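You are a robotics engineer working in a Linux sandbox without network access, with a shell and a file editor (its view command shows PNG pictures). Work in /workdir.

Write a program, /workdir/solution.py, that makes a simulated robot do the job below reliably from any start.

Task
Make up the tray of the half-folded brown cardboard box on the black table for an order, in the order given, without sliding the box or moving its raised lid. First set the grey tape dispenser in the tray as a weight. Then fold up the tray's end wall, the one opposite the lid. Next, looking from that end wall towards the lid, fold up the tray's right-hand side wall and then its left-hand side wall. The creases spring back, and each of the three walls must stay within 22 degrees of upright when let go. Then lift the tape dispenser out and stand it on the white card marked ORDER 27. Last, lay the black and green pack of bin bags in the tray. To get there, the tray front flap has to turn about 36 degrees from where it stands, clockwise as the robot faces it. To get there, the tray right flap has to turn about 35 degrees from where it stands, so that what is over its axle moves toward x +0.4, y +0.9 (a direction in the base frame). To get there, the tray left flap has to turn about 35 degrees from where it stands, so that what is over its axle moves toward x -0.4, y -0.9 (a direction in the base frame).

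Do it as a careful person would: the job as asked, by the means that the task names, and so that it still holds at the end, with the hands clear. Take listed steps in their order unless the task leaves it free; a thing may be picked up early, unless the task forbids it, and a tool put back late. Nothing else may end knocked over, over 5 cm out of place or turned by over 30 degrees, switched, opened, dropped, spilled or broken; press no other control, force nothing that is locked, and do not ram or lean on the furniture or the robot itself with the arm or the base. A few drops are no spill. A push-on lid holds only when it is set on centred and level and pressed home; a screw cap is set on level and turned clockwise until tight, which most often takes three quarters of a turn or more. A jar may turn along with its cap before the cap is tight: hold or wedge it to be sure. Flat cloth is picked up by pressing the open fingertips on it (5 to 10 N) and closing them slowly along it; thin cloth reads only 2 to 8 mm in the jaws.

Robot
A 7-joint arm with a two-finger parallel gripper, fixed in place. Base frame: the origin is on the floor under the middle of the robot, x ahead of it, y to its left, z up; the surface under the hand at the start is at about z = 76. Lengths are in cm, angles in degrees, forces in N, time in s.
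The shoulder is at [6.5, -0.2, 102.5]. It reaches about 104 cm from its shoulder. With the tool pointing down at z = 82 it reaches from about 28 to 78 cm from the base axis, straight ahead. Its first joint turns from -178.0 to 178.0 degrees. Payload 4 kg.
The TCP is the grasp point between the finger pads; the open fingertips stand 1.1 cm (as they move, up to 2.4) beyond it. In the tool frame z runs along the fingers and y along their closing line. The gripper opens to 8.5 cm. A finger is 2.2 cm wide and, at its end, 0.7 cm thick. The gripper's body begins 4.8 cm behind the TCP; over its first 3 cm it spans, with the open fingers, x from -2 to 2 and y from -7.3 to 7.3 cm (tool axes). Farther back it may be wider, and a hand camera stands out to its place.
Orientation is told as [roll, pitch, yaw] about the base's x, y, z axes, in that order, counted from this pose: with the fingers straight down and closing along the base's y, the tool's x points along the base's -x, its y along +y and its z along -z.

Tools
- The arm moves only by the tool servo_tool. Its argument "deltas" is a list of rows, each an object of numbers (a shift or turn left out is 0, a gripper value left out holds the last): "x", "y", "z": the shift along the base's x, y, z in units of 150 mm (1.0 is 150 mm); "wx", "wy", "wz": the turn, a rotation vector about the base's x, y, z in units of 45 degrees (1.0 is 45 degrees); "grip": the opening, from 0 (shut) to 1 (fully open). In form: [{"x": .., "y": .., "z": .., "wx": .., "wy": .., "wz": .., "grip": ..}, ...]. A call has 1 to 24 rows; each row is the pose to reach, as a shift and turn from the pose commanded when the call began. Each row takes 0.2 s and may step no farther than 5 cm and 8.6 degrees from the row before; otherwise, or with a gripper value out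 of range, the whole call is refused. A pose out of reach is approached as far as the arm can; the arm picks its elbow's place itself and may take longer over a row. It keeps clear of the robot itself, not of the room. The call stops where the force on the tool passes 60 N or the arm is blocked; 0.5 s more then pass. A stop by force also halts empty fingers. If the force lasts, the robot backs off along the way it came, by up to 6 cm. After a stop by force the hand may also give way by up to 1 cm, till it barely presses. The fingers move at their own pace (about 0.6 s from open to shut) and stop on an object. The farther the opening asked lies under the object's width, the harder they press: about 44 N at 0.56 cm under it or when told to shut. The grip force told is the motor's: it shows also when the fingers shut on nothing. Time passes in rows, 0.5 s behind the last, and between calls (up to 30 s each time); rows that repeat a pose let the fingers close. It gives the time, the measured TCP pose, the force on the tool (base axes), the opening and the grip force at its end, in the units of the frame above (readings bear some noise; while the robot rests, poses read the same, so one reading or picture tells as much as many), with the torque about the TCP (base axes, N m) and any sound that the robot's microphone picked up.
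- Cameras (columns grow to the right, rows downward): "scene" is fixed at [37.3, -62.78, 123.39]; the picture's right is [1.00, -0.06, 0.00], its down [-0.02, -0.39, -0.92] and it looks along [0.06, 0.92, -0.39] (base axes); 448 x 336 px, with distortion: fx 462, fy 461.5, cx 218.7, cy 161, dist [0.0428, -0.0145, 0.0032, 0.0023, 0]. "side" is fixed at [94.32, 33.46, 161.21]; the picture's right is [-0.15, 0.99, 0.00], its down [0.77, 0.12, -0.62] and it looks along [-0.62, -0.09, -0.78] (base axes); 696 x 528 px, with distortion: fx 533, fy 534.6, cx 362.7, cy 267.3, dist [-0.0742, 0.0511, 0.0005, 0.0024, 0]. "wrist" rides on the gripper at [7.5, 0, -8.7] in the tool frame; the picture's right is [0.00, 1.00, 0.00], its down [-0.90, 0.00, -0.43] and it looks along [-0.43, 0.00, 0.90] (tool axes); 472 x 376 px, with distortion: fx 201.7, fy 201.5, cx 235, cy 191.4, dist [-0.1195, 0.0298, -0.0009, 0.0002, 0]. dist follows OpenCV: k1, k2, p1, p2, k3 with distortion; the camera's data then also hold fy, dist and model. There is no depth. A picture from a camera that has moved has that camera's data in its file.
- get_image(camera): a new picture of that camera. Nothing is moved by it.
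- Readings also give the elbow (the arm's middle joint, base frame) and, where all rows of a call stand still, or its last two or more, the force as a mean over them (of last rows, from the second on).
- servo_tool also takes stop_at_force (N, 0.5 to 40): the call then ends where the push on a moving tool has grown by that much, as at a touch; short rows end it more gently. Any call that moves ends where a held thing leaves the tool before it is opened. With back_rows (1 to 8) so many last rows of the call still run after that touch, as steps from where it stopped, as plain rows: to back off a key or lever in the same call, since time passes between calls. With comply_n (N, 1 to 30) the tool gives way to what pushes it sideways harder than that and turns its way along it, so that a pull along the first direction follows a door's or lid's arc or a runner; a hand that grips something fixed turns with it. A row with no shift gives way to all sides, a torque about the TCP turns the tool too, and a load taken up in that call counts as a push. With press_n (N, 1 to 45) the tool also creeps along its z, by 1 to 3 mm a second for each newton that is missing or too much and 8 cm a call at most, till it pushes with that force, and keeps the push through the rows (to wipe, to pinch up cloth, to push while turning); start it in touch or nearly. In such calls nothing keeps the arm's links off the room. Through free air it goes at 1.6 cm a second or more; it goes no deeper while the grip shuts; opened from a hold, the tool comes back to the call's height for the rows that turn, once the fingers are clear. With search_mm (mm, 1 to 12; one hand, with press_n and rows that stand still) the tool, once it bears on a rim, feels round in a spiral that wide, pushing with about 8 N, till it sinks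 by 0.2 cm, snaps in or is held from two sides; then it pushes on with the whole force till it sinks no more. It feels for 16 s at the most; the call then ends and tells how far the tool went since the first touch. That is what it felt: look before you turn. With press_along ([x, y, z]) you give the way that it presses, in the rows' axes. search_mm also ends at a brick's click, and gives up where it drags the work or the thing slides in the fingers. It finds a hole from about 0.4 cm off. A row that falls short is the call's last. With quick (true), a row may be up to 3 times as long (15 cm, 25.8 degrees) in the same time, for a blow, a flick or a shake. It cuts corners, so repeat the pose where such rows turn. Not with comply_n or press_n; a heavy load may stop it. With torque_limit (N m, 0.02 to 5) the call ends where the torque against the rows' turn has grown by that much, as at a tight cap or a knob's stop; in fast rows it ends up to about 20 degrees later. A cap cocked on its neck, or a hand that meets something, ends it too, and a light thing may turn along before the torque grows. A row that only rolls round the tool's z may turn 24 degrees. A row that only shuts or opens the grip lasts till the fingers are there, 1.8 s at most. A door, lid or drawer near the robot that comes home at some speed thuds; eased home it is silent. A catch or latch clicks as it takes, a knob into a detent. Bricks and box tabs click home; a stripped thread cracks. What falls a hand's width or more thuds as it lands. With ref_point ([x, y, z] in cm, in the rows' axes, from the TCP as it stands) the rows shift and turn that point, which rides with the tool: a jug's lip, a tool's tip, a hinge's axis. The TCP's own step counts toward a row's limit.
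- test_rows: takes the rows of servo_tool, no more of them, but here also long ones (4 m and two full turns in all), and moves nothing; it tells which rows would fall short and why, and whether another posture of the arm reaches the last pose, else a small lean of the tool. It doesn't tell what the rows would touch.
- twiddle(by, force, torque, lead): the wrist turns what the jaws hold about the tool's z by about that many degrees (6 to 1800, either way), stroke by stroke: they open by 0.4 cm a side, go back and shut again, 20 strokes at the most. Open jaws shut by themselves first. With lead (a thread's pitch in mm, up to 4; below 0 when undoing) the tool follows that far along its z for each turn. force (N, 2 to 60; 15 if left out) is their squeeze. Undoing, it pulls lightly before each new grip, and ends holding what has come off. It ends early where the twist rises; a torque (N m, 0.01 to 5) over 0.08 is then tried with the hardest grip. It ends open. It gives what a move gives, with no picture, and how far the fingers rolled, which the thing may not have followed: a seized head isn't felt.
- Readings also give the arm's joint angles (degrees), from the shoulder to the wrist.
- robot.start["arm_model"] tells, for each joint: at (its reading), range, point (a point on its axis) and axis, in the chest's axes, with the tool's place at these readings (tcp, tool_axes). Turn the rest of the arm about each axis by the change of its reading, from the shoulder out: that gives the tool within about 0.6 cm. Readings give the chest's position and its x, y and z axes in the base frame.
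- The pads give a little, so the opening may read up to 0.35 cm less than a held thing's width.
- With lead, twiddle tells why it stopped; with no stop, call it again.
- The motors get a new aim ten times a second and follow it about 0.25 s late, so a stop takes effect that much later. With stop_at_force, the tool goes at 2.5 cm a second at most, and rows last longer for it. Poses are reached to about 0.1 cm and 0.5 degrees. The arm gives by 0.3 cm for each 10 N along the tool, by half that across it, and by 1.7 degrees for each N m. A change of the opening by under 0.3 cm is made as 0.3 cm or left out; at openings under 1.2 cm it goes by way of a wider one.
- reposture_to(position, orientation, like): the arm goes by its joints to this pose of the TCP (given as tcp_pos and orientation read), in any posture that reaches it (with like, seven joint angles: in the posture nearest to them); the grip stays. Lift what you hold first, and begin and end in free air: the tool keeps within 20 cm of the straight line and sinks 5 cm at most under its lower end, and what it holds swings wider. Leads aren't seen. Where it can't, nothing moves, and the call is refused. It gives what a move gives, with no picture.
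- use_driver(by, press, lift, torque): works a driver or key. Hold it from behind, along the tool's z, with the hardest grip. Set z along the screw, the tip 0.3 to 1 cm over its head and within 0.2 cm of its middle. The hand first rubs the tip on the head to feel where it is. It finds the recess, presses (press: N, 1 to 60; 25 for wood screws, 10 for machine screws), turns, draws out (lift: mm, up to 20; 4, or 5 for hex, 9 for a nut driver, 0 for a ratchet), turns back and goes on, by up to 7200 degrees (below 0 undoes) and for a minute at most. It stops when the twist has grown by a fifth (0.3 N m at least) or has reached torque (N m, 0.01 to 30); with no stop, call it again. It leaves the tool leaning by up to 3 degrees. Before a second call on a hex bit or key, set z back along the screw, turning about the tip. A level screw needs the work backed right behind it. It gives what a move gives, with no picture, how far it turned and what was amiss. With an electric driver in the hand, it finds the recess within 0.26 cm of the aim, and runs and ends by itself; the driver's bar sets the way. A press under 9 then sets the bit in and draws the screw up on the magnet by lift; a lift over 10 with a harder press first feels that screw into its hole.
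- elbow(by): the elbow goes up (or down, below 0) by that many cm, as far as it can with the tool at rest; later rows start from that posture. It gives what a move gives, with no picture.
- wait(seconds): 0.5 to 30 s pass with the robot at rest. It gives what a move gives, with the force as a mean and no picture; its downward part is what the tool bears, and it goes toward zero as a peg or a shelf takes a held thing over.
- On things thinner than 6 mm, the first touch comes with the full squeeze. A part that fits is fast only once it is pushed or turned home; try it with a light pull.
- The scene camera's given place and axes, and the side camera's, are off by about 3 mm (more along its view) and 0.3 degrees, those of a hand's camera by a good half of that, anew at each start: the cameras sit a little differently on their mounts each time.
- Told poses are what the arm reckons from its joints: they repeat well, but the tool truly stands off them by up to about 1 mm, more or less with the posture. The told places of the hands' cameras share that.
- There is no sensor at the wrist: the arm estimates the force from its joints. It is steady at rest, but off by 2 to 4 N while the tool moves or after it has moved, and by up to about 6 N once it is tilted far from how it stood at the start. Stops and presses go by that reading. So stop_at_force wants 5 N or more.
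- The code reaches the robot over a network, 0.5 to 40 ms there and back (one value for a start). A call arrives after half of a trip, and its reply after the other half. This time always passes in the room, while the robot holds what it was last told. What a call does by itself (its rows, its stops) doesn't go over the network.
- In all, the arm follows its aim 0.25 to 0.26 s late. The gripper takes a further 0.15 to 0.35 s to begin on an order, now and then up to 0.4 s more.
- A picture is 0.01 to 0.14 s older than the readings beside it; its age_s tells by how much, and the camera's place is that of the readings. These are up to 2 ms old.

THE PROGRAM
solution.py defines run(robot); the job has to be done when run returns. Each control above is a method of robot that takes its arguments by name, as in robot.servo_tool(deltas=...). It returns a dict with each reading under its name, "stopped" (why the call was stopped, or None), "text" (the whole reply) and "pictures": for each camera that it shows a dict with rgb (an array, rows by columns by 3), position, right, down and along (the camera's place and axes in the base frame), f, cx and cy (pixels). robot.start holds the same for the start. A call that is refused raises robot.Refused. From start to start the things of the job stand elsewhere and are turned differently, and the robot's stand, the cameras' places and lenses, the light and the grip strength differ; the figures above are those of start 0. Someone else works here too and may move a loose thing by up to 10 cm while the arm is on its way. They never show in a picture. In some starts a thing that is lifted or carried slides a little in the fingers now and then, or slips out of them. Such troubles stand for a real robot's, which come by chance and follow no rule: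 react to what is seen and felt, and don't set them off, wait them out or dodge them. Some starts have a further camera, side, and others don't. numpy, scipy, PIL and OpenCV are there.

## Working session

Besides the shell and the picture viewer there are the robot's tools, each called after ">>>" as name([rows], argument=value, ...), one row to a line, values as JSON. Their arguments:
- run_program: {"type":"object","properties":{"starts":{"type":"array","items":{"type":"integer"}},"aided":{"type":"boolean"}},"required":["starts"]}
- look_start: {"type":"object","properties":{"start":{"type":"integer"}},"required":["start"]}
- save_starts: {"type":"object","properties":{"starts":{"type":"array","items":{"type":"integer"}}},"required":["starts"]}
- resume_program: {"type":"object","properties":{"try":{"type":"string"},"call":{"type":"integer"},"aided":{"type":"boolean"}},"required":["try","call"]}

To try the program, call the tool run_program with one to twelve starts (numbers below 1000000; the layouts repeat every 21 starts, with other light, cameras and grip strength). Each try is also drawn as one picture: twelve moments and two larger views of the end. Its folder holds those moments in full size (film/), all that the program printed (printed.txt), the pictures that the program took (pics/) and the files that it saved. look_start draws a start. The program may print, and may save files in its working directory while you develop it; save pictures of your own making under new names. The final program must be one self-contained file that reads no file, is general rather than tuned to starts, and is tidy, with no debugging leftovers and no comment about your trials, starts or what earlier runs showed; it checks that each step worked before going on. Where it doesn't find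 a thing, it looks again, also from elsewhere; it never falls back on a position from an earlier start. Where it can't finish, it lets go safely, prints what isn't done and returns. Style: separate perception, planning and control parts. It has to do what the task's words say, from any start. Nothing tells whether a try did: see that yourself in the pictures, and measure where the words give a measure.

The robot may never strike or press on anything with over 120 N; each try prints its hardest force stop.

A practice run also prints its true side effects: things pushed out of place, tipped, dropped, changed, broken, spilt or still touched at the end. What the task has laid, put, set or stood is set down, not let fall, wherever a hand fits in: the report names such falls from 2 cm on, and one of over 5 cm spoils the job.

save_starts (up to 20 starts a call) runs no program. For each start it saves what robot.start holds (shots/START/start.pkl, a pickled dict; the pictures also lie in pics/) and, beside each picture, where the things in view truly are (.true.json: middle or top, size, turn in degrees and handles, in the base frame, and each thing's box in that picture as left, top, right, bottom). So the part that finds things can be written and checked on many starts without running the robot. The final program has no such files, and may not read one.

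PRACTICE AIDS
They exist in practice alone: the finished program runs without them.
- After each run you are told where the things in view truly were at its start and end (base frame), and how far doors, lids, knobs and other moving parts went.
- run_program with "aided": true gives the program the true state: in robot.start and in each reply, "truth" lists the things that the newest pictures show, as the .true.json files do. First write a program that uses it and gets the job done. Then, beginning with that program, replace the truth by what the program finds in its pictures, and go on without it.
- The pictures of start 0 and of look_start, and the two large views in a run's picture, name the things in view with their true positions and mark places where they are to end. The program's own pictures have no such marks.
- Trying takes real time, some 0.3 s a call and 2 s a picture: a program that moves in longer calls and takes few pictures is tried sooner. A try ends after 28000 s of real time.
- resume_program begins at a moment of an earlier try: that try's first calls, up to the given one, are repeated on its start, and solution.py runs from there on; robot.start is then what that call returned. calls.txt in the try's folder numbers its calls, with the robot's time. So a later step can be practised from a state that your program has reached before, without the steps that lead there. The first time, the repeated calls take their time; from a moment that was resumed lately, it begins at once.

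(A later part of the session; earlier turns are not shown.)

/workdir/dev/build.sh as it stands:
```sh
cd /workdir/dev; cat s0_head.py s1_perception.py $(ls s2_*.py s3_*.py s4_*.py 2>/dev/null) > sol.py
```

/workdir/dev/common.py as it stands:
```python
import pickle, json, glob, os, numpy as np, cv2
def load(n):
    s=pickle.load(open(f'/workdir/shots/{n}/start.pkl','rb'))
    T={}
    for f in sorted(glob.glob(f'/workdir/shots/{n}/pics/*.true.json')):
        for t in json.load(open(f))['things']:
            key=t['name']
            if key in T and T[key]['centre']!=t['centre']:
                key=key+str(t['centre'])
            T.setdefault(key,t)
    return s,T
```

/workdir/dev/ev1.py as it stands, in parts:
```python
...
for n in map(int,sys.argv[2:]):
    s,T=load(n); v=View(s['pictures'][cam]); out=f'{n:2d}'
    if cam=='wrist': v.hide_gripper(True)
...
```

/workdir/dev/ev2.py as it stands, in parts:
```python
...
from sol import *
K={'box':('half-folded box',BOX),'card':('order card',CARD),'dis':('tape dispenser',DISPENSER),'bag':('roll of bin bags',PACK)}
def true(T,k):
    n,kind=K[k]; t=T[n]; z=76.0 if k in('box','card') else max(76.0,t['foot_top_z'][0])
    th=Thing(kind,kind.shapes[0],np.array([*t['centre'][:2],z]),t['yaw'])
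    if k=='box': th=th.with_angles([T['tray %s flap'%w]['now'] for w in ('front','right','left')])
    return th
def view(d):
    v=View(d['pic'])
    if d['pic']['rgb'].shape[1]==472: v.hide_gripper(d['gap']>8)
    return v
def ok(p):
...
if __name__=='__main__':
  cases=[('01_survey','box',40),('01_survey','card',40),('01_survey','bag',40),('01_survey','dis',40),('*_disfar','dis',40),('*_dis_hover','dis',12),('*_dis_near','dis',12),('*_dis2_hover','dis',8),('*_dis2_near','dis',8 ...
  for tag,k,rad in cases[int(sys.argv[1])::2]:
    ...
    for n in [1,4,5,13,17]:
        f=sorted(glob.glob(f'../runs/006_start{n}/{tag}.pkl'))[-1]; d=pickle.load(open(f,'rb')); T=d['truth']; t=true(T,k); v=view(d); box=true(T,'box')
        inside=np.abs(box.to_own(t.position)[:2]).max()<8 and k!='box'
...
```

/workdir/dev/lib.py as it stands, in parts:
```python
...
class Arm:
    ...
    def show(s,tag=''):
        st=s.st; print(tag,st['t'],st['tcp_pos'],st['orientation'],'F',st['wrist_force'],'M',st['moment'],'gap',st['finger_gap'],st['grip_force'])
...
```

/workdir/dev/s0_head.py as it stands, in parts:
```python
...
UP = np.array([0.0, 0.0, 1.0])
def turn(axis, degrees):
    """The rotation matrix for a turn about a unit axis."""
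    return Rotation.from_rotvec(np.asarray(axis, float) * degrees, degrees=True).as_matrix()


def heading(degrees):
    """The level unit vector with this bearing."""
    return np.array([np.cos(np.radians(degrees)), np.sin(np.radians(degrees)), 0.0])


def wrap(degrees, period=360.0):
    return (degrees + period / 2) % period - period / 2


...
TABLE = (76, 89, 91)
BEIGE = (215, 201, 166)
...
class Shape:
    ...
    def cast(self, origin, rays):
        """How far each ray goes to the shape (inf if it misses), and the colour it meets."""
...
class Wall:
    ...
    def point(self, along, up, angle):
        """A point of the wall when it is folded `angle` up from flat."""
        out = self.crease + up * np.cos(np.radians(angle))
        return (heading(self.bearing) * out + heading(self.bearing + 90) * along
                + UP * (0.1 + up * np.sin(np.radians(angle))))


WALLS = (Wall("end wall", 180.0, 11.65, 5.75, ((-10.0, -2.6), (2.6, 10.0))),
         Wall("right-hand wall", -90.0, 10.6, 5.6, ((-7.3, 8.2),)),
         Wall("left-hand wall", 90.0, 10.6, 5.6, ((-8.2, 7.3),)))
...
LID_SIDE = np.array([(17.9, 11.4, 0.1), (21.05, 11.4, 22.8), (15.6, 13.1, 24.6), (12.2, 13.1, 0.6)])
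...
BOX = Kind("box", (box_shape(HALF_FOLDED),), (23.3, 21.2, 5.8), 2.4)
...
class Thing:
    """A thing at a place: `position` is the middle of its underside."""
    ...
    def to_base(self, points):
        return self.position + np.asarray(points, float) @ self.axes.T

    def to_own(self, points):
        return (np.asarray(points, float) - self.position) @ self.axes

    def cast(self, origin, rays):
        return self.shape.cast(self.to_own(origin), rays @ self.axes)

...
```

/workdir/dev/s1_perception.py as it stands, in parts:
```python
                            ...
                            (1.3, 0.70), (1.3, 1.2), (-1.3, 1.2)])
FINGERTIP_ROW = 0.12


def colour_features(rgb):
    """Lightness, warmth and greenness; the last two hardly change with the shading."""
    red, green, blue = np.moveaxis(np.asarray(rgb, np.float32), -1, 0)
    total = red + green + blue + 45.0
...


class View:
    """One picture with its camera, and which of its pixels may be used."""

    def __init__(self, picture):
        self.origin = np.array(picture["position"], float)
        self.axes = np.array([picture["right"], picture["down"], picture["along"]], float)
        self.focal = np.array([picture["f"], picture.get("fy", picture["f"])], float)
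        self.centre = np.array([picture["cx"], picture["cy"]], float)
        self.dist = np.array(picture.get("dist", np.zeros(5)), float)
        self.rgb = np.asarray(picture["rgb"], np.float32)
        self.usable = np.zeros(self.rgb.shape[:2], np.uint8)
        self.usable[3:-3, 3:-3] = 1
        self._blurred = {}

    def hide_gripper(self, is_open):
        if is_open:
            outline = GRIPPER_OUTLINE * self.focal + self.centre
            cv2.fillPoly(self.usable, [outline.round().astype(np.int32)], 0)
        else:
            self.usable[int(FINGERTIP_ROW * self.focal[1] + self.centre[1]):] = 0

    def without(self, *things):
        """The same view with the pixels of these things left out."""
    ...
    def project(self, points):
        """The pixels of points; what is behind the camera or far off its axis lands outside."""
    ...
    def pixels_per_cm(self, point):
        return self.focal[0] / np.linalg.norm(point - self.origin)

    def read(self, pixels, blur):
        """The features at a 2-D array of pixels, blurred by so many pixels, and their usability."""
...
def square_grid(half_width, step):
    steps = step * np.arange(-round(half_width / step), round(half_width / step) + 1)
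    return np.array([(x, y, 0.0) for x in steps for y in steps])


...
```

```bash
cd /workdir/dev; cat >> s1_perception.py <<'E'
class Edges:
    """Points on straight edges of the box, each with the picture's direction across its edge."""

    def __init__(self, view, box, lines, hide=True):
        starts, ends = np.array(lines, float).transpose(1, 0, 2)
        share = np.linspace(0.04, 0.96, 16)[None, :, None]
        points = (starts[:, None] + share * (ends - starts)[:, None]).reshape(-1, 3)
        ahead = points + np.repeat(ends - starts, share.size, axis=0) * 0.02
        rays = box.to_base(points) - view.origin
        free = box.cast(view.origin, rays)[0] > 1 - 0.6 / np.linalg.norm(rays, axis=1)
        keep = free if hide else np.ones(len(points), bool)
        along = view.project(box.to_base(ahead[keep])) - view.project(box.to_base(points[keep]))
        self.across = along[:, ::-1] * (1, -1) / (np.linalg.norm(along, axis=1, keepdims=True) + 1e-6)
        self.points, self.view = points[keep], view

    def profiles(self, points, width):
        """The features on one side of, on, and on the other side of each point, and their usability."""
        pixels = self.view.project(points)
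        reads = [self.view.read((pixels + side * width * self.across).astype(np.float32), 0.45 * width)
                 for side in (-1, 0, 1)]
        return reads[0][0], reads[1][0], reads[2][0], reads[0][1] * reads[2][1]

    def scores(self, positions, yaw, width):
        """How much of the edges shows as a step or a dark line, for the box at each position."""
        before, on, after, weight = self.profiles(self.points @ turn(UP, yaw).T + positions[:, None], width)
        step = np.linalg.norm(after - before, axis=-1)
        line = np.maximum(np.minimum(before[..., 0], after[..., 0]) - on[..., 0], 0)
        strength = step + 6 * line
        return (weight * strength / (strength + 0.06)).sum(axis=1) / (weight.sum(axis=1) + 15)


def rim_lines(wall, angle):
    return [(wall.point(a, wall.height, angle), wall.point(b, wall.height, angle)) for a, b in wall.rim]


def fit_box(view, box, known_walls):
    """Place the box exactly by its creases, its lid and the rims of the walls whose angle is known."""
    left, right = LID_SIDE, LID_SIDE * (1, -1, 1)
    lines = [((x, -10, 0.2), (x, 10, 0.2)) for x in (-11.65, 11.65, 17.8)]
    lines += [((a, y, 0.2), (b, y, 0.2)) for y in (-10.55, 10.55) for a, b in ((-11, 0), (0, 11))]
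    lines += [(left[2], left[3]), (right[2], right[3])]
    for index in known_walls:
        lines += rim_lines(WALLS[index], box.angles[index])
    edges = Edges(view, box, lines)
    if len(edges.points) < 40:
        return replace(box, score=0.0)
    scale = view.pixels_per_cm(box.position)
    for half_width, step, yaw_step, turns in ((1.8, 0.2, 0.8, 6), (0.24, 0.06, 0.2, 4)):
        positions = box.position + square_grid(half_width, step)
        yaws = box.yaw + yaw_step * np.arange(-turns, turns + 1)
        scores = np.array([edges.scores(positions, yaw, max(1.5, 1.5 * step * scale)) for yaw in yaws])
        i, j = np.unravel_index(scores.argmax(), scores.shape)
        box = replace(box, position=positions[j], yaw=wrap(yaws[i]), score=float(scores[i, j]))
    return box


def wall_angle(view, box, wall):
    """A wall's angle from where its rim shows, seen from over the tray; None if it does not show."""
    camera = box.to_own(view.origin)
    edge_on = np.degrees(np.arctan2(camera[2], camera @ heading(wall.bearing) - wall.crease))
    angles = np.arange(20.0, min(edge_on, 130.0), 0.5)
    edges = Edges(view, box, rim_lines(wall, 80.0), hide=False)
    offsets = np.array([wall.point(0, wall.height, a) - wall.point(0, wall.height, 80.0) for a in angles])
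    if not len(offsets):
        return None
    points = box.to_base(edges.points + offsets[:, None])
    before, _, after, weight = edges.profiles(points, 1.5)
    outwards = view.project(points + 0.3 * heading(box.yaw + wall.bearing)) - view.project(points)
    drop = (before - after)[..., :2].sum(axis=-1) * np.sign((outwards * edges.across).sum(axis=-1))
    scores = (weight * drop / (np.abs(drop) + 0.25)).sum(axis=1) / (weight.sum(axis=1) + 3)
    return float(angles[scores.argmax()]) if scores.max() > 0.15 else None


E
python3 - <<'E'
s=open('s1_perception.py').read()
s=s.replace('''    def __init__(self, picture):
''','''    def __init__(self, picture, gap=None):
        """`gap` is the gripper's opening if the picture is the wrist camera's."""
''')
s=s.replace('''        self._blurred = {}

    def hide_gripper(self, is_open):
        if is_open:''','''        self._blurred = {}
        if gap is not None:
            self._use_gripper(is_open=gap > 8.0)

    def _use_gripper(self, is_open):
        """Take the colour cast out by the gripper's neutral black, and leave its pixels out."""
        black = self.rgb[-24:-4].reshape(-1, 3) + 2.0
        black = black[black.sum(axis=1) <= np.percentile(black.sum(axis=1), 75)].mean(axis=0)
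        self.rgb = self.rgb * np.clip(black.mean() / black * GRIPPER_TINT, 0.8, 1.25).astype(np.float32)
        if is_open:''')
s=s.replace('FINGERTIP_ROW = 0.12\n','FINGERTIP_ROW = 0.12\nGRIPPER_TINT = np.array([1.0, 1.0, 1.0])\n')
open('s1_perception.py','w').write(s)
s=open('ev2.py').read()
s=s.replace('''    v=View(d['pic'])
    if d['pic']['rgb'].shape[1]==472: v.hide_gripper(d['gap']>8)
    return v''','''    return View(d['pic'],d['gap'] if d['pic']['rgb'].shape[1]==472 else None)''')
open('ev2.py','w').write(s)
E
sh build.sh; cat > ev3.py <<'E'
from ev2 import *
rng=np.random.default_rng(0)
for tag in ['01_survey','*_tray0','*_tray1','*_tray2','*_tray3','*_end','*_dis2_hover','*_dis_held','*_bag_held']:
    out=f'{tag[2:]:10s}'
    for n in [1,4,5,13,17]:
        d=pickle.load(open(sorted(glob.glob(f'../runs/006_start{n}/{tag}.pkl'))[0],'rb')); T=d['truth']; t=true(T,'box'); v=view(d).without(true(T,'dis'),true(T,'bag'))
        g=replace(t,position=t.position+[*rng.uniform(-1,1,2),0],yaw=t.yaw+rng.uniform(-3,3))
        b=fit_box(v,g,[i for i in range(3) if t.angles[i]<60]); A=[wall_angle(v,b,w) for w in WALLS]
        e=t.to_own(b.position); out+=f' |{b.score:.2f} {e[0]:4.1f} {e[1]:4.1f} {b.yaw-t.yaw:4.1f} '+' '.join('  -' if a is None else f'{a-c:3.0f}' for a,c in zip(A,t.angles))
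    print(out)
from common import load
R=[]
for n in range(40):
    s,T=load(n); v=View(s['pictures']['wrist'],8.5); raw=s['pictures']['wrist']['rgb'].astype(float)
    bx=Thing(BOX,BOX.shapes[0],np.array([*T['half-folded box']['centre'][:2],76.]),-25)
    P=bx.to_base([(u,w,0) for u in range(-9,10,3) for w in range(-8,9,4)]+[(u,w,0) for u in range(-9,10,3) for w in (19,21,23)]); px=v.project(P[None]); f,w=v.read(px,2); f2=View(s['pictures']['wrist']).read(px,2)[0]
    if w[0,:35].sum()>8 and w[0,35:].sum()>5: R.append([np.median(x[0][sl][w[0][sl]>0],0) for x in (f2,f) for sl in (slice(0,35),slice(35,None))])
R=np.array(R); print(len(R)); print(R.mean(0).round(3)); print(R.std(0).round(3)); print(colour_features([BEIGE,TABLE]).round(3))
E
python3 ev3.py
```

```text
_survey    |0.52 -0.1  0.2 -0.2   1   1  -2 |0.47 -0.0 -0.1  0.3  -0  -3 -12 |0.48 -0.1 -0.5 -0.1  -0  -3  -9 |0.54 -0.3 -0.5 -0.2  -0  -2  -8 |0.51 -0.1 -0.2  0.2  -2  -2  -9
tray0      |0.46  0.2  0.2  0.4   0   4   4 |0.43  0.0  0.1  0.4  -0 -10 -13 |0.49  0.2 -0.4  0.1  -2  -3 -11 |0.53 -0.2 -0.5 -0.2  -1  -4 -35 |0.49  0.0 -0.2  0.3  -1  -5 -11
tray1      |0.45 -0.8  0.2  1.0   8   4   3 |0.39  0.5 -0.2  0.1  -5  -2 -25 |0.45  0.3 -0.5 -0.2  -3  -3 -35 |0.54  0.0 -0.5 -0.3  -2  -5 -11 |0.47  0.2 -0.2  0.3  -3  -2 -35
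tray2      |0.45 -1.2  0.2  0.3  14   2   3 |0.44  0.3  0.2  0.3  -5  -5  -9 |0.46  0.2 -0.3 -0.2  -2  -4  -6 |0.53  0.1 -0.3 -0.5  -4  -4  -6 |0.48  0.3 -0.0  0.5  -4  -3  -8
tray3      |0.40 -1.2  0.2  0.1  13   1   0 |0.50  0.4 -0.0  0.4  -5  -3  -6 |0.47  0.3 -0.6 -0.0  -2  -0  -6 |0.55  0.2 -0.6 -0.2  -4  -1  -5 |0.50  0.3 -0.2  0.4  -5  -2  -5
end        |0.41  0.3  0.2  0.2  -1   1   1 |0.49  0.7 -0.4  0.3  -9   0  -9 |0.47  0.4 -0.6  0.1  -4  -1  -6 |0.56  0.1 -0.5 -0.1  -4  -1  -5 |0.50  0.3 -0.1  0.2  -4  -2  -4
dis2_hover |0.38  0.4  0.2  0.1  -1   1   1 |0.47  0.3  0.0  0.5  -4  -4  -5 |0.46  0.4 -0.5 -0.3  -4  -0  -5 |0.55  0.1 -0.5 -0.2  -3  -1  -4 |0.49  0.2 -0.2  0.4  -4  -2  -5
dis_held   |0.44  0.4  0.1  0.2   -  14 -32 |0.39 -0.1 -0.3  0.3   -   -   - |0.42  0.1 -0.3  0.1   -   - -13 |0.48 -0.1 -0.4 -0.2   -   - -13 |0.47 -0.1 -0.0  0.4   -   - -12
bag_held   |0.39 -2.0  0.3 -0.4  23   2   4 |0.45  0.2 -0.4 -0.3  -3  -0  -9 |0.42  0.4 -0.5  0.1  -4  -1  -5 |0.50 -2.4 -0.4 -0.3  22  -2  -4 |0.45  1.0 -0.1  0.1 -12  -2  -4
38
[[ 1.302  0.121  0.039]
 [ 1.123 -0.033  0.034]
 [ 1.302  0.111  0.031]
 [ 1.124 -0.042  0.025]]
[[0.019 0.045 0.011]
 [0.049 0.065 0.009]
 [0.019 0.031 0.011]
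 [0.049 0.066 0.005]]
[[ 1.288  0.141  0.04 ]
 [ 1.141 -0.09   0.044]]
```

```bash
cd /workdir && ls && ls dev && cat dev/build.sh && cat dev/s0_head.py
```

```text
dev
pics
runs
shots
solution.py
start0
view
build.sh
common.py
e1.py
e2.py
e3.py
e4.py
ev1.py
ev2.py
ev3.py
geo.py
learn.py
lib.py
s0_head.py
s1_perception.py
sheet.py
sol.py
cd /workdir/dev; cat s0_head.py s1_perception.py $(ls s2_*.py s3_*.py s4_*.py 2>/dev/null) > sol.py
"""Make up the tray of a half-folded cardboard box and pack it.

The tape dispenser goes into the tray as a weight, the end wall and the two
side walls are folded up, the dispenser goes onto the order card and the pack
of bin bags into the tray.

Parts: shapes of the things, perception, planning, control, and the job.
Lengths are in cm and angles in degrees, in the robot's base frame unless a
thing's own frame is named.
"""
import copy
import itertools
from dataclasses import dataclass, field, replace

import cv2
import numpy as np
from scipy.spatial.transform import Rotation

TABLE_Z = 76.0
UP = np.array([0.0, 0.0, 1.0])


def turn(axis, degrees):
    """The rotation matrix for a turn about a unit axis."""
    return Rotation.from_rotvec(np.asarray(axis, float) * degrees, degrees=True).as_matrix()


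def heading(degrees):
    """The level unit vector with this bearing."""
    return np.array([np.cos(np.radians(degrees)), np.sin(np.radians(degrees)), 0.0])


def wrap(degrees, period=360.0):
    return (degrees + period / 2) % period - period / 2


# =============================================================================
# Shapes of the things
# =============================================================================

TABLE = (76, 89, 91)
BEIGE = (215, 201, 166)
BROWN = (160, 126, 94)
WHITE = (235, 235, 235)
GREY = (158, 160, 163)
SHADE = (112, 114, 117)
DARK = (62, 62, 63)
TAPE = (212, 202, 142)
GREEN = (66, 158, 80)
PRINT = (140, 140, 138)
YELLOW = (152, 140, 85)


class Shape:
    """Flat, convex, four-cornered faces, each with a colour for its front and its back."""

    def __init__(self, faces):
        self.corners = np.array([face[0] for face in faces], float)
        c = self.corners
        normals = np.cross(c[:, 2] - c[:, 0], c[:, 3] - c[:, 1])
        self.normals = normals / np.linalg.norm(normals, axis=1, keepdims=True)
        self.inwards = np.cross(self.normals[:, None], np.roll(c, -1, axis=1) - c)
        shade = 0.72 + 0.28 * np.abs(self.normals[:, 2, None, None])
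        self.colours = shade * np.array([(face[1], face[-1]) for face in faces], float)

    def cast(self, origin, rays):
        """How far each ray goes to the shape (inf if it misses), and the colour it meets."""
        facing = rays @ self.normals.T
        offset = np.sum(self.normals * (self.corners[:, 0] - origin), axis=1)
        length = offset / np.where(np.abs(facing) < 1e-9, 1e-9, facing)
        hit = length > 0
        for k in range(4):
            inwards = self.inwards[:, k]
            inside = np.sum(inwards * (origin - self.corners[:, k]), axis=1)
            hit &= inside + length * (rays @ inwards.T) >= 0
        length = np.where(hit, length, np.inf)
        rows, nearest = np.arange(len(rays)), length.argmin(axis=1)
        back = (facing[rows, nearest] > 0).astype(int)
        return length[rows, nearest], self.colours[nearest, back]


def band(profile, y0, y1, colour):
    """The faces swept by an (x, z) profile from y0 to y1."""
    return [([(a[0], y0, a[1]), (b[0], y0, b[1]), (b[0], y1, b[1]), (a[0], y1, a[1])], colour)
            for a, b in zip(profile, profile[1:])]


def dispenser_shape():
    """x runs from the cutter to the roll."""
    cheek = [(-7.4, 5.5), (-6.0, 5.5), (-4.8, 3.3), (-1.5, 3.3), (3.3, 5.5), (6.2, 4.0), (7.4, 2.2)]
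    roll = [(2.8 + 3.1 * np.cos(a), 4.2 + 3.1 * np.sin(a)) for a in np.radians([-20, 20, 60, 105])]
    faces = band([(-7.4, 0), (-7.4, 5.5), (-5.9, 5.5)], -2.9, 2.9, GREY)
    faces += band([(7.4, 0), (7.4, 2.2), (6.3, 2.2)], -2.9, 2.9, GREY)
    faces += band([(-5.9, 5.5), (-5.9, 1.5), (6.3, 1.5)], -2.0, 2.0, SHADE)
    faces += band([(1.3, 4.4), (1.8, 5.7), (3.6, 5.7), (4.1, 4.4)], -2.1, 2.1, DARK)
    faces += band(roll + [(-6.7, 5.6)], -1.0, 1.0, TAPE)
    for side in (-1, 1):
        faces += band(cheek, 2.0 * side, 2.9 * side, GREY)
        y = 2.9 * side
        faces += [([(a[0], y, 0), (b[0], y, 0), (b[0], y, b[1]), (a[0], y, a[1])], GREY)
                  for a, b in zip(cheek, cheek[1:])]
        faces += [([(x, side, z) for x, z in roll], TAPE),
                  ([(x, side, z) for x, z in (roll[3], (0.0, 5.0), (0.3, 3.0), roll[0])], TAPE)]
    return Shape(faces)


def pack_shape(roll):
    """A round pack along x with flat sealed ends, rolled about its axis by `roll`."""
    def arc(*angles):
        return [(2.55 * np.sin(a), 2.55 * np.cos(a)) for a in np.radians(angles)]

    prints = [(arc(-90, -62), [(-7.7, 7.7, DARK)]),
              (arc(-62, -20), [(-7.7, 1.5, PRINT), (1.5, 6.4, YELLOW), (6.4, 7.7, DARK)]),
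              (arc(-20, 16), [(-7.7, 1.0, PRINT), (1.0, 7.7, DARK)]),
              (arc(16, 30), [(-7.7, 7.7, DARK)]),
              (arc(30, 60), [(-7.7, 7.7, GREEN)]),
              (arc(60, 90), [(-7.7, 7.7, GREEN)]),
              ([(-2.55, 0.02), (1.2, 0.02)], [(-9.3, 9.3, DARK)]),
              ([(1.2, 0.02), (2.55, 0.02)], [(-9.3, 9.3, GREEN)])]
    return Shape([(np.array([(x0, *a), (x1, *a), (x1, *b), (x0, *b)]) @ turn((1, 0, 0), roll + half).T + 2.65 * UP,
                   colour) for half in (0, 180) for (a, b), spans in prints for x0, x1, colour in spans])


def card_shape():
    return Shape(band([(-6.35, 0.2), (6.35, 0.2)], -3.8, 3.8, WHITE))


@dataclass(frozen=True)
class Wall:
    """A wall of the tray in the box's frame: x points to the lid, y to the left."""
    name: str
    bearing: float      # of the level direction out of the tray
    crease: float       # how far the crease is from the tray's middle
    height: float
    rim: tuple          # the straight stretches of the top edge, along the crease

    def point(self, along, up, angle):
        """A point of the wall when it is folded `angle` up from flat."""
        out = self.crease + up * np.cos(np.radians(angle))
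        return (heading(self.bearing) * out + heading(self.bearing + 90) * along
                + UP * (0.1 + up * np.sin(np.radians(angle))))


WALLS = (Wall("end wall", 180.0, 11.65, 5.75, ((-10.0, -2.6), (2.6, 10.0))),
         Wall("right-hand wall", -90.0, 10.6, 5.6, ((-7.3, 8.2),)),
         Wall("left-hand wall", 90.0, 10.6, 5.6, ((-8.2, 7.3),)))
HALF_FOLDED = (54.0, 55.0, 55.0)
TRAY_FLOOR = 0.2
# The raised lid's left-hand side: the foot and top of its back, the top and foot of its rim.
LID_SIDE = np.array([(17.9, 11.4, 0.1), (21.05, 11.4, 22.8), (15.6, 13.1, 24.6), (12.2, 13.1, 0.6)])
LID_TOP = 25.3


def box_shape(angles):
    """The box with its walls at these angles. A face's front is the inside of the box."""
    left, right = LID_SIDE, LID_SIDE * (1, -1, 1)
    brim = np.array([(15.6, 11.2, LID_TOP), (15.6, -11.2, LID_TOP)])
    faces = [[(-11.65, -10.6, 0.2), (17.9, -10.6, 0.2), (17.9, 10.6, 0.2), (-11.65, 10.6, 0.2)],
             [right[0], right[1], left[1], left[0]], left, right[::-1],
             [left[1], right[1], brim[1], brim[0]]]
    for wall, angle in zip(WALLS, angles):
        low, high = {180.0: (-10.3, 10.3), -90.0: (-11.2, 9.0), 90.0: (-9.0, 11.2)}[wall.bearing]
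        half = max(-low, high)
        faces.append([wall.point(half, 0, angle), wall.point(-half, 0, angle),
                      wall.point(low, wall.height, angle), wall.point(high, wall.height, angle)])
    return Shape([(corners, BEIGE, BROWN) for corners in faces])


@dataclass(frozen=True)
class Kind:
    """A sort of thing: its looks, its size and the scale of the detail that shows it."""
    name: str
    shapes: tuple       # the ways in which it may look
    size: tuple
    grain: float
    period: float = 360.0


BOX = Kind("box", (box_shape(HALF_FOLDED),), (23.3, 21.2, 5.8), 2.4)
CARD = Kind("order card", (card_shape(),), (12.7, 7.6, 0.2), 1.0, 180.0)
DISPENSER = Kind("tape dispenser", (dispenser_shape(),), (15.0, 5.8, 7.2), 0.8)
PACK = Kind("pack of bin bags", tuple(pack_shape(r) for r in range(0, 180, 30)), (19.0, 5.0, 5.2), 0.9)


@dataclass(frozen=True, eq=False)
class Thing:
    """A thing at a place: `position` is the middle of its underside."""
    kind: Kind
    shape: Shape
    position: np.ndarray
    yaw: float
    score: float = 0.0
    angles: tuple = field(default=HALF_FOLDED)

    @property
    def axes(self):
        return turn(UP, self.yaw)

    def to_base(self, points):
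        return self.position + np.asarray(points, float) @ self.axes.T

    def to_own(self, points):
        return (np.asarray(points, float) - self.position) @ self.axes

    def cast(self, origin, rays):
        return self.shape.cast(self.to_own(origin), rays @ self.axes)

    def with_angles(self, angles):
        return replace(self, angles=tuple(angles), shape=box_shape(angles))

    def shift_from(self, other):
        """How far, at the most, a point of this thing is from where it was in `other`."""
        turned = np.radians(abs(wrap(self.yaw - other.yaw, 180.0)))
        return np.linalg.norm((self.position - other.position)[:2]) + turned * self.kind.size[0] / 2
```

```bash
cd /workdir && cat dev/s1_perception.py
```

```text
# =============================================================================
# Perception
# =============================================================================

# What the open gripper hides of the wrist picture, in the camera's normalised coordinates.
GRIPPER_OUTLINE = np.array([(-1.3, 0.70), (-0.85, 0.37), (-0.68, 0.40), (-0.43, 0.12), (-0.31, 0.12),
                            (-0.31, 0.27), (-0.39, 0.50), (-0.25, 0.59), (0.25, 0.59), (0.39, 0.50),
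                            (0.31, 0.27), (0.31, 0.12), (0.45, 0.12), (0.68, 0.40), (0.85, 0.37),
                            (1.3, 0.70), (1.3, 1.2), (-1.3, 1.2)])
FINGERTIP_ROW = 0.12
GRIPPER_TINT = np.array([1.0, 1.0, 1.0])


def colour_features(rgb):
    """Lightness, warmth and greenness; the last two hardly change with the shading."""
    red, green, blue = np.moveaxis(np.asarray(rgb, np.float32), -1, 0)
    total = red + green + blue + 45.0
    return np.stack([0.2 * np.log(total), 1.8 * (red - blue) / total,
                     1.2 * (2 * green - red - blue) / total], axis=-1)


class View:
    """One picture with its camera, and which of its pixels may be used."""

    def __init__(self, picture, gap=None):
        """`gap` is the gripper's opening if the picture is the wrist camera's."""
        self.origin = np.array(picture["position"], float)
        self.axes = np.array([picture["right"], picture["down"], picture["along"]], float)
        self.focal = np.array([picture["f"], picture.get("fy", picture["f"])], float)
        self.centre = np.array([picture["cx"], picture["cy"]], float)
        self.dist = np.array(picture.get("dist", np.zeros(5)), float)
        self.rgb = np.asarray(picture["rgb"], np.float32)
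        self.usable = np.zeros(self.rgb.shape[:2], np.uint8)
        self.usable[3:-3, 3:-3] = 1
        self._blurred = {}
        if gap is not None:
            self._use_gripper(is_open=gap > 8.0)

    def _use_gripper(self, is_open):
        """Take the colour cast out by the gripper's neutral black, and leave its pixels out."""
        black = self.rgb[-24:-4].reshape(-1, 3) + 2.0
        black = black[black.sum(axis=1) <= np.percentile(black.sum(axis=1), 75)].mean(axis=0)
        self.rgb = self.rgb * np.clip(black.mean() / black * GRIPPER_TINT, 0.8, 1.25).astype(np.float32)
        if is_open:
            outline = GRIPPER_OUTLINE * self.focal + self.centre
            cv2.fillPoly(self.usable, [outline.round().astype(np.int32)], 0)
        else:
            self.usable[int(FINGERTIP_ROW * self.focal[1] + self.centre[1]):] = 0

    def without(self, *things):
        """The same view with the pixels of these things left out."""
        height, width = self.usable.shape
        pixels = np.stack(np.meshgrid(np.arange(1.5, width, 4), np.arange(1.5, height, 4)), axis=-1)
        flat = cv2.undistortPoints(((pixels - self.centre) / self.focal).reshape(-1, 1, 2), np.eye(3), self.dist)
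        rays = np.c_[flat[:, 0], np.ones(len(flat))] @ self.axes
        covered = np.zeros(len(rays), bool)
        for thing in things:
            if thing is not None:
                covered |= np.isfinite(thing.cast(self.origin, rays)[0])
        covered = cv2.resize(covered.reshape(pixels.shape[:2]).astype(np.uint8), (width, height))
        other = copy.copy(self)
        other.usable = self.usable * (1 - cv2.dilate(covered, np.ones((7, 7), np.uint8)))
        return other

    def project(self, points):
        """The pixels of points; what is behind the camera or far off its axis lands outside."""
        x, y, z = np.moveaxis(((points - self.origin) @ self.axes.T).astype(np.float32), -1, 0)
        k1, k2, p1, p2, k3 = (float(k) for k in self.dist)
        x, y = x / np.maximum(z, 0.01), y / np.maximum(z, 0.01)
        r2 = np.minimum(x * x + y * y, 3.5)
        scale = 1 + r2 * (k1 + r2 * (k2 + r2 * k3))
        xd = x * scale + 2 * p1 * x * y + p2 * (r2 + 2 * x * x)
        yd = y * scale + 2 * p2 * x * y + p1 * (r2 + 2 * y * y)
        pixels = np.stack([xd, yd], axis=-1) * self.focal + self.centre
        return np.where(((z > 1) & (r2 < 3.5))[..., None], pixels, -100).astype(np.float32)

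    def pixels_per_cm(self, point):
        return self.focal[0] / np.linalg.norm(point - self.origin)

    def read(self, pixels, blur):
        """The features at a 2-D array of pixels, blurred by so many pixels, and their usability."""
        level = int(round(2 * np.log2(max(blur, 0.5))))
        if level not in self._blurred:
            self._blurred[level] = colour_features(cv2.GaussianBlur(self.rgb, (0, 0), 2 ** (level / 2)))
        return (cv2.remap(self._blurred[level], pixels, None, cv2.INTER_LINEAR),
                cv2.remap(self.usable, pixels, None, cv2.INTER_NEAREST).astype(np.float32))


class Template:
    """How a thing and a rim of ground round it look from one view, as points in its own frame."""

    def __init__(self, view, thing, ground, spacing):
        corners = thing.to_base(thing.shape.corners.reshape(-1, 3))
        middle = (corners.min(axis=0) + corners.max(axis=0)) / 2
        distance = np.linalg.norm(middle - view.origin)
        along = (middle - view.origin) / distance
        right = np.cross(along, view.axes[1])
        right /= np.linalg.norm(right)
        plane = np.array([right, np.cross(along, right)])
        seen = corners - view.origin
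        outline = seen @ plane.T * (distance / np.maximum(seen @ along, 0.4 * distance))[:, None]
        rim = max(1, round(1.6 * thing.kind.grain / spacing))
        steps = [np.arange(low - (rim + 0.37) * spacing, high + rim * spacing, spacing)
                 for low, high in zip(outline.min(axis=0), outline.max(axis=0))]
        grid = np.stack(np.meshgrid(*steps), axis=-1)
        rays = along * distance + grid.reshape(-1, 2) @ plane
        length, colours = thing.cast(view.origin, rays)
        hit = np.isfinite(length)
        near = cv2.dilate(hit.reshape(grid.shape[:2]).astype(np.uint8), np.ones((3, 3), np.uint8), iterations=rim)
        keep = near.ravel() > 0
        length = np.where(hit, length, (thing.position[2] - view.origin[2]) / np.minimum(rays[:, 2], -0.1))
        self.points = thing.to_own(view.origin + rays[keep] * length[keep, None])
        self.features = colour_features(np.where(hit[:, None], colours, ground)[keep])
        self.blur = 0.5 * spacing * view.pixels_per_cm(middle)
        self.view = view

    def scores(self, positions, yaw):
        """The correlation with the picture at each position, less where much is hidden."""
        points = self.points @ turn(UP, yaw).T + positions[:, None]
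        seen, weight = self.view.read(self.view.project(points), self.blur)
        count = weight.sum(axis=1) + 1e-6
        seen = seen * weight[..., None]
        seen_sum, own_sum = np.einsum("pnc->pc", seen), weight @ self.features
        both = np.einsum("pnc,nc->p", seen, self.features) - (seen_sum * own_sum).sum(axis=1) / count
        seen_spread = np.einsum("pnc,pnc->p", seen, seen) - (seen_sum ** 2).sum(axis=1) / count
        own_spread = weight @ (self.features ** 2).sum(axis=1) - (own_sum ** 2).sum(axis=1) / count
        tint = ((seen_sum - own_sum)[:, 1:] ** 2).sum(axis=1) / count
        seen_spread = np.maximum(seen_spread, 0) + 0.5 * tint + count * 0.02 ** 2
        own_spread = np.maximum(own_spread, 0) + count * 0.02 ** 2
        correlation = both / (0.5 * np.sqrt(seen_spread * own_spread) + 0.25 * (seen_spread + own_spread))
        return correlation * np.clip(count / len(self.points) / 0.5, 0, 1)


def square_grid(half_width, step):
    steps = step * np.arange(-round(half_width / step), round(half_width / step) + 1)
    return np.array([(x, y, 0.0) for x in steps for y in steps])


def refine(view, thing, ground):
    """Slide and turn a thing to where it matches the picture best."""
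    for share in (1.0, 0.5, 0.25, 0.12):
        step = share * thing.kind.grain
        template = Template(view, thing, ground, max(share, 0.45) * thing.kind.grain)
        for _ in range(4):
            positions = thing.position + square_grid(2 * step, step)
            yaws = thing.yaw + np.degrees(2.5 * step / thing.kind.size[0]) * np.arange(-1, 2)
            scores = np.array([template.scores(positions, yaw) for yaw in yaws])
            i, j = np.unravel_index(scores.argmax(), scores.shape)
            thing = replace(thing, position=positions[j], yaw=wrap(yaws[i]), score=float(scores[i, j]))
            if (i, j) == (1, len(positions) // 2):
                break
    return thing


def best_look(view, thing, ground):
    """Refine a thing in the one of its looks that suits the picture best."""
    if len(thing.kind.shapes) == 1:
        return refine(view, thing, ground)
    looks = [replace(thing, shape=shape, yaw=thing.yaw + half_turn)
             for shape in thing.kind.shapes for half_turn in (0, 180)]
    positions = thing.position + square_grid(2.0, 0.5)
    rated = []
    for look in looks:
        scores = Template(view, look, ground, thing.kind.grain).scores(positions, look.yaw)
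        rated.append(replace(look, position=positions[scores.argmax()], score=float(scores.max())))
    rated.sort(key=lambda look: -look.score)
    return max((refine(view, look, ground) for look in rated[:3]), key=lambda look: look.score)


def search(view, kind, middle, radius, ground, allowed=None, shapes=None):
    """The best match for a kind of thing, in any yaw, within a square round `middle`."""
    step = 1.5 * kind.grain
    tile = min(radius, 14.0)
    found = []
    for centre in middle + square_grid(radius - tile, 2 * tile):
        positions = centre + square_grid(tile, step)
        shown = view.read(view.project(positions[None] + UP * kind.size[2] / 2), 0)[1][0] > 0
        positions = positions[shown & allowed(positions) if allowed else shown]
        if not len(positions):
            continue
        for shape, yaw in itertools.product(shapes or kind.shapes[::2], np.arange(0, kind.period, 15.0)):
            thing = Thing(kind, shape, positions.mean(axis=0), yaw)
            scores = Template(view, thing, ground, 1.2 * kind.grain).scores(positions, yaw)
            found.append(replace(thing, position=positions[scores.argmax()], score=float(scores.max())))
    distinct = []
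    for thing in sorted(found, key=lambda thing: -thing.score):
        if len(distinct) < 5 and all(np.linalg.norm(thing.position - other.position) > 3 * step
                                     or abs(wrap(thing.yaw - other.yaw, kind.period)) > 35 for other in distinct):
            distinct.append(thing)
    refined = [refine(view, thing, ground) for thing in distinct]
    return best_look(view, max(refined, key=lambda thing: thing.score), ground) if refined else None


class Edges:
    """Points on straight edges of the box, each with the picture's direction across its edge."""

    def __init__(self, view, box, lines, hide=True):
        starts, ends = np.array(lines, float).transpose(1, 0, 2)
        share = np.linspace(0.04, 0.96, 16)[None, :, None]
        points = (starts[:, None] + share * (ends - starts)[:, None]).reshape(-1, 3)
        ahead = points + np.repeat(ends - starts, share.size, axis=0) * 0.02
        rays = box.to_base(points) - view.origin
        free = box.cast(view.origin, rays)[0] > 1 - 0.6 / np.linalg.norm(rays, axis=1)
        keep = free if hide else np.ones(len(points), bool)
        along = view.project(box.to_base(ahead[keep])) - view.project(box.to_base(points[keep]))
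        self.across = along[:, ::-1] * (1, -1) / (np.linalg.norm(along, axis=1, keepdims=True) + 1e-6)
        self.points, self.view = points[keep], view

    def profiles(self, points, width):
        """The features on one side of, on, and on the other side of each point, and their usability."""
        pixels = self.view.project(points)
        reads = [self.view.read((pixels + side * width * self.across).astype(np.float32), 0.45 * width)
                 for side in (-1, 0, 1)]
        return reads[0][0], reads[1][0], reads[2][0], reads[0][1] * reads[2][1]

    def scores(self, positions, yaw, width):
        """How much of the edges shows as a step or a dark line, for the box at each position."""
        before, on, after, weight = self.profiles(self.points @ turn(UP, yaw).T + positions[:, None], width)
        step = np.linalg.norm(after - before, axis=-1)
        line = np.maximum(np.minimum(before[..., 0], after[..., 0]) - on[..., 0], 0)
        strength = step + 6 * line
        return (weight * strength / (strength + 0.06)).sum(axis=1) / (weight.sum(axis=1) + 15)


def rim_lines(wall, angle):
    return [(wall.point(a, wall.height, angle), wall.point(b, wall.height, angle)) for a, b in wall.rim]


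def fit_box(view, box, known_walls):
    """Place the box exactly by its creases, its lid and the rims of the walls whose angle is known."""
    left, right = LID_SIDE, LID_SIDE * (1, -1, 1)
    lines = [((x, -10, 0.2), (x, 10, 0.2)) for x in (-11.65, 11.65, 17.8)]
    lines += [((a, y, 0.2), (b, y, 0.2)) for y in (-10.55, 10.55) for a, b in ((-11, 0), (0, 11))]
    lines += [(left[2], left[3]), (right[2], right[3])]
    for index in known_walls:
        lines += rim_lines(WALLS[index], box.angles[index])
    edges = Edges(view, box, lines)
    if len(edges.points) < 40:
        return replace(box, score=0.0)
    scale = view.pixels_per_cm(box.position)
    for half_width, step, yaw_step, turns in ((1.8, 0.2, 0.8, 6), (0.24, 0.06, 0.2, 4)):
        positions = box.position + square_grid(half_width, step)
        yaws = box.yaw + yaw_step * np.arange(-turns, turns + 1)
        scores = np.array([edges.scores(positions, yaw, max(1.5, 1.5 * step * scale)) for yaw in yaws])
        i, j = np.unravel_index(scores.argmax(), scores.shape)
        box = replace(box, position=positions[j], yaw=wrap(yaws[i]), score=float(scores[i, j]))
    return box


def wall_angle(view, box, wall):
    """A wall's angle from where its rim shows, seen from over the tray; None if it does not show."""
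    camera = box.to_own(view.origin)
    edge_on = np.degrees(np.arctan2(camera[2], camera @ heading(wall.bearing) - wall.crease))
    angles = np.arange(20.0, min(edge_on, 130.0), 0.5)
    edges = Edges(view, box, rim_lines(wall, 80.0), hide=False)
    offsets = np.array([wall.point(0, wall.height, a) - wall.point(0, wall.height, 80.0) for a in angles])
    if not len(offsets):
        return None
    points = box.to_base(edges.points + offsets[:, None])
    before, _, after, weight = edges.profiles(points, 1.5)
    outwards = view.project(points + 0.3 * heading(box.yaw + wall.bearing)) - view.project(points)
    drop = (before - after)[..., :2].sum(axis=-1) * np.sign((outwards * edges.across).sum(axis=-1))
    scores = (weight * drop / (np.abs(drop) + 0.25)).sum(axis=1) / (weight.sum(axis=1) + 3)
    return float(angles[scores.argmax()]) if scores.max() > 0.15 else None
```

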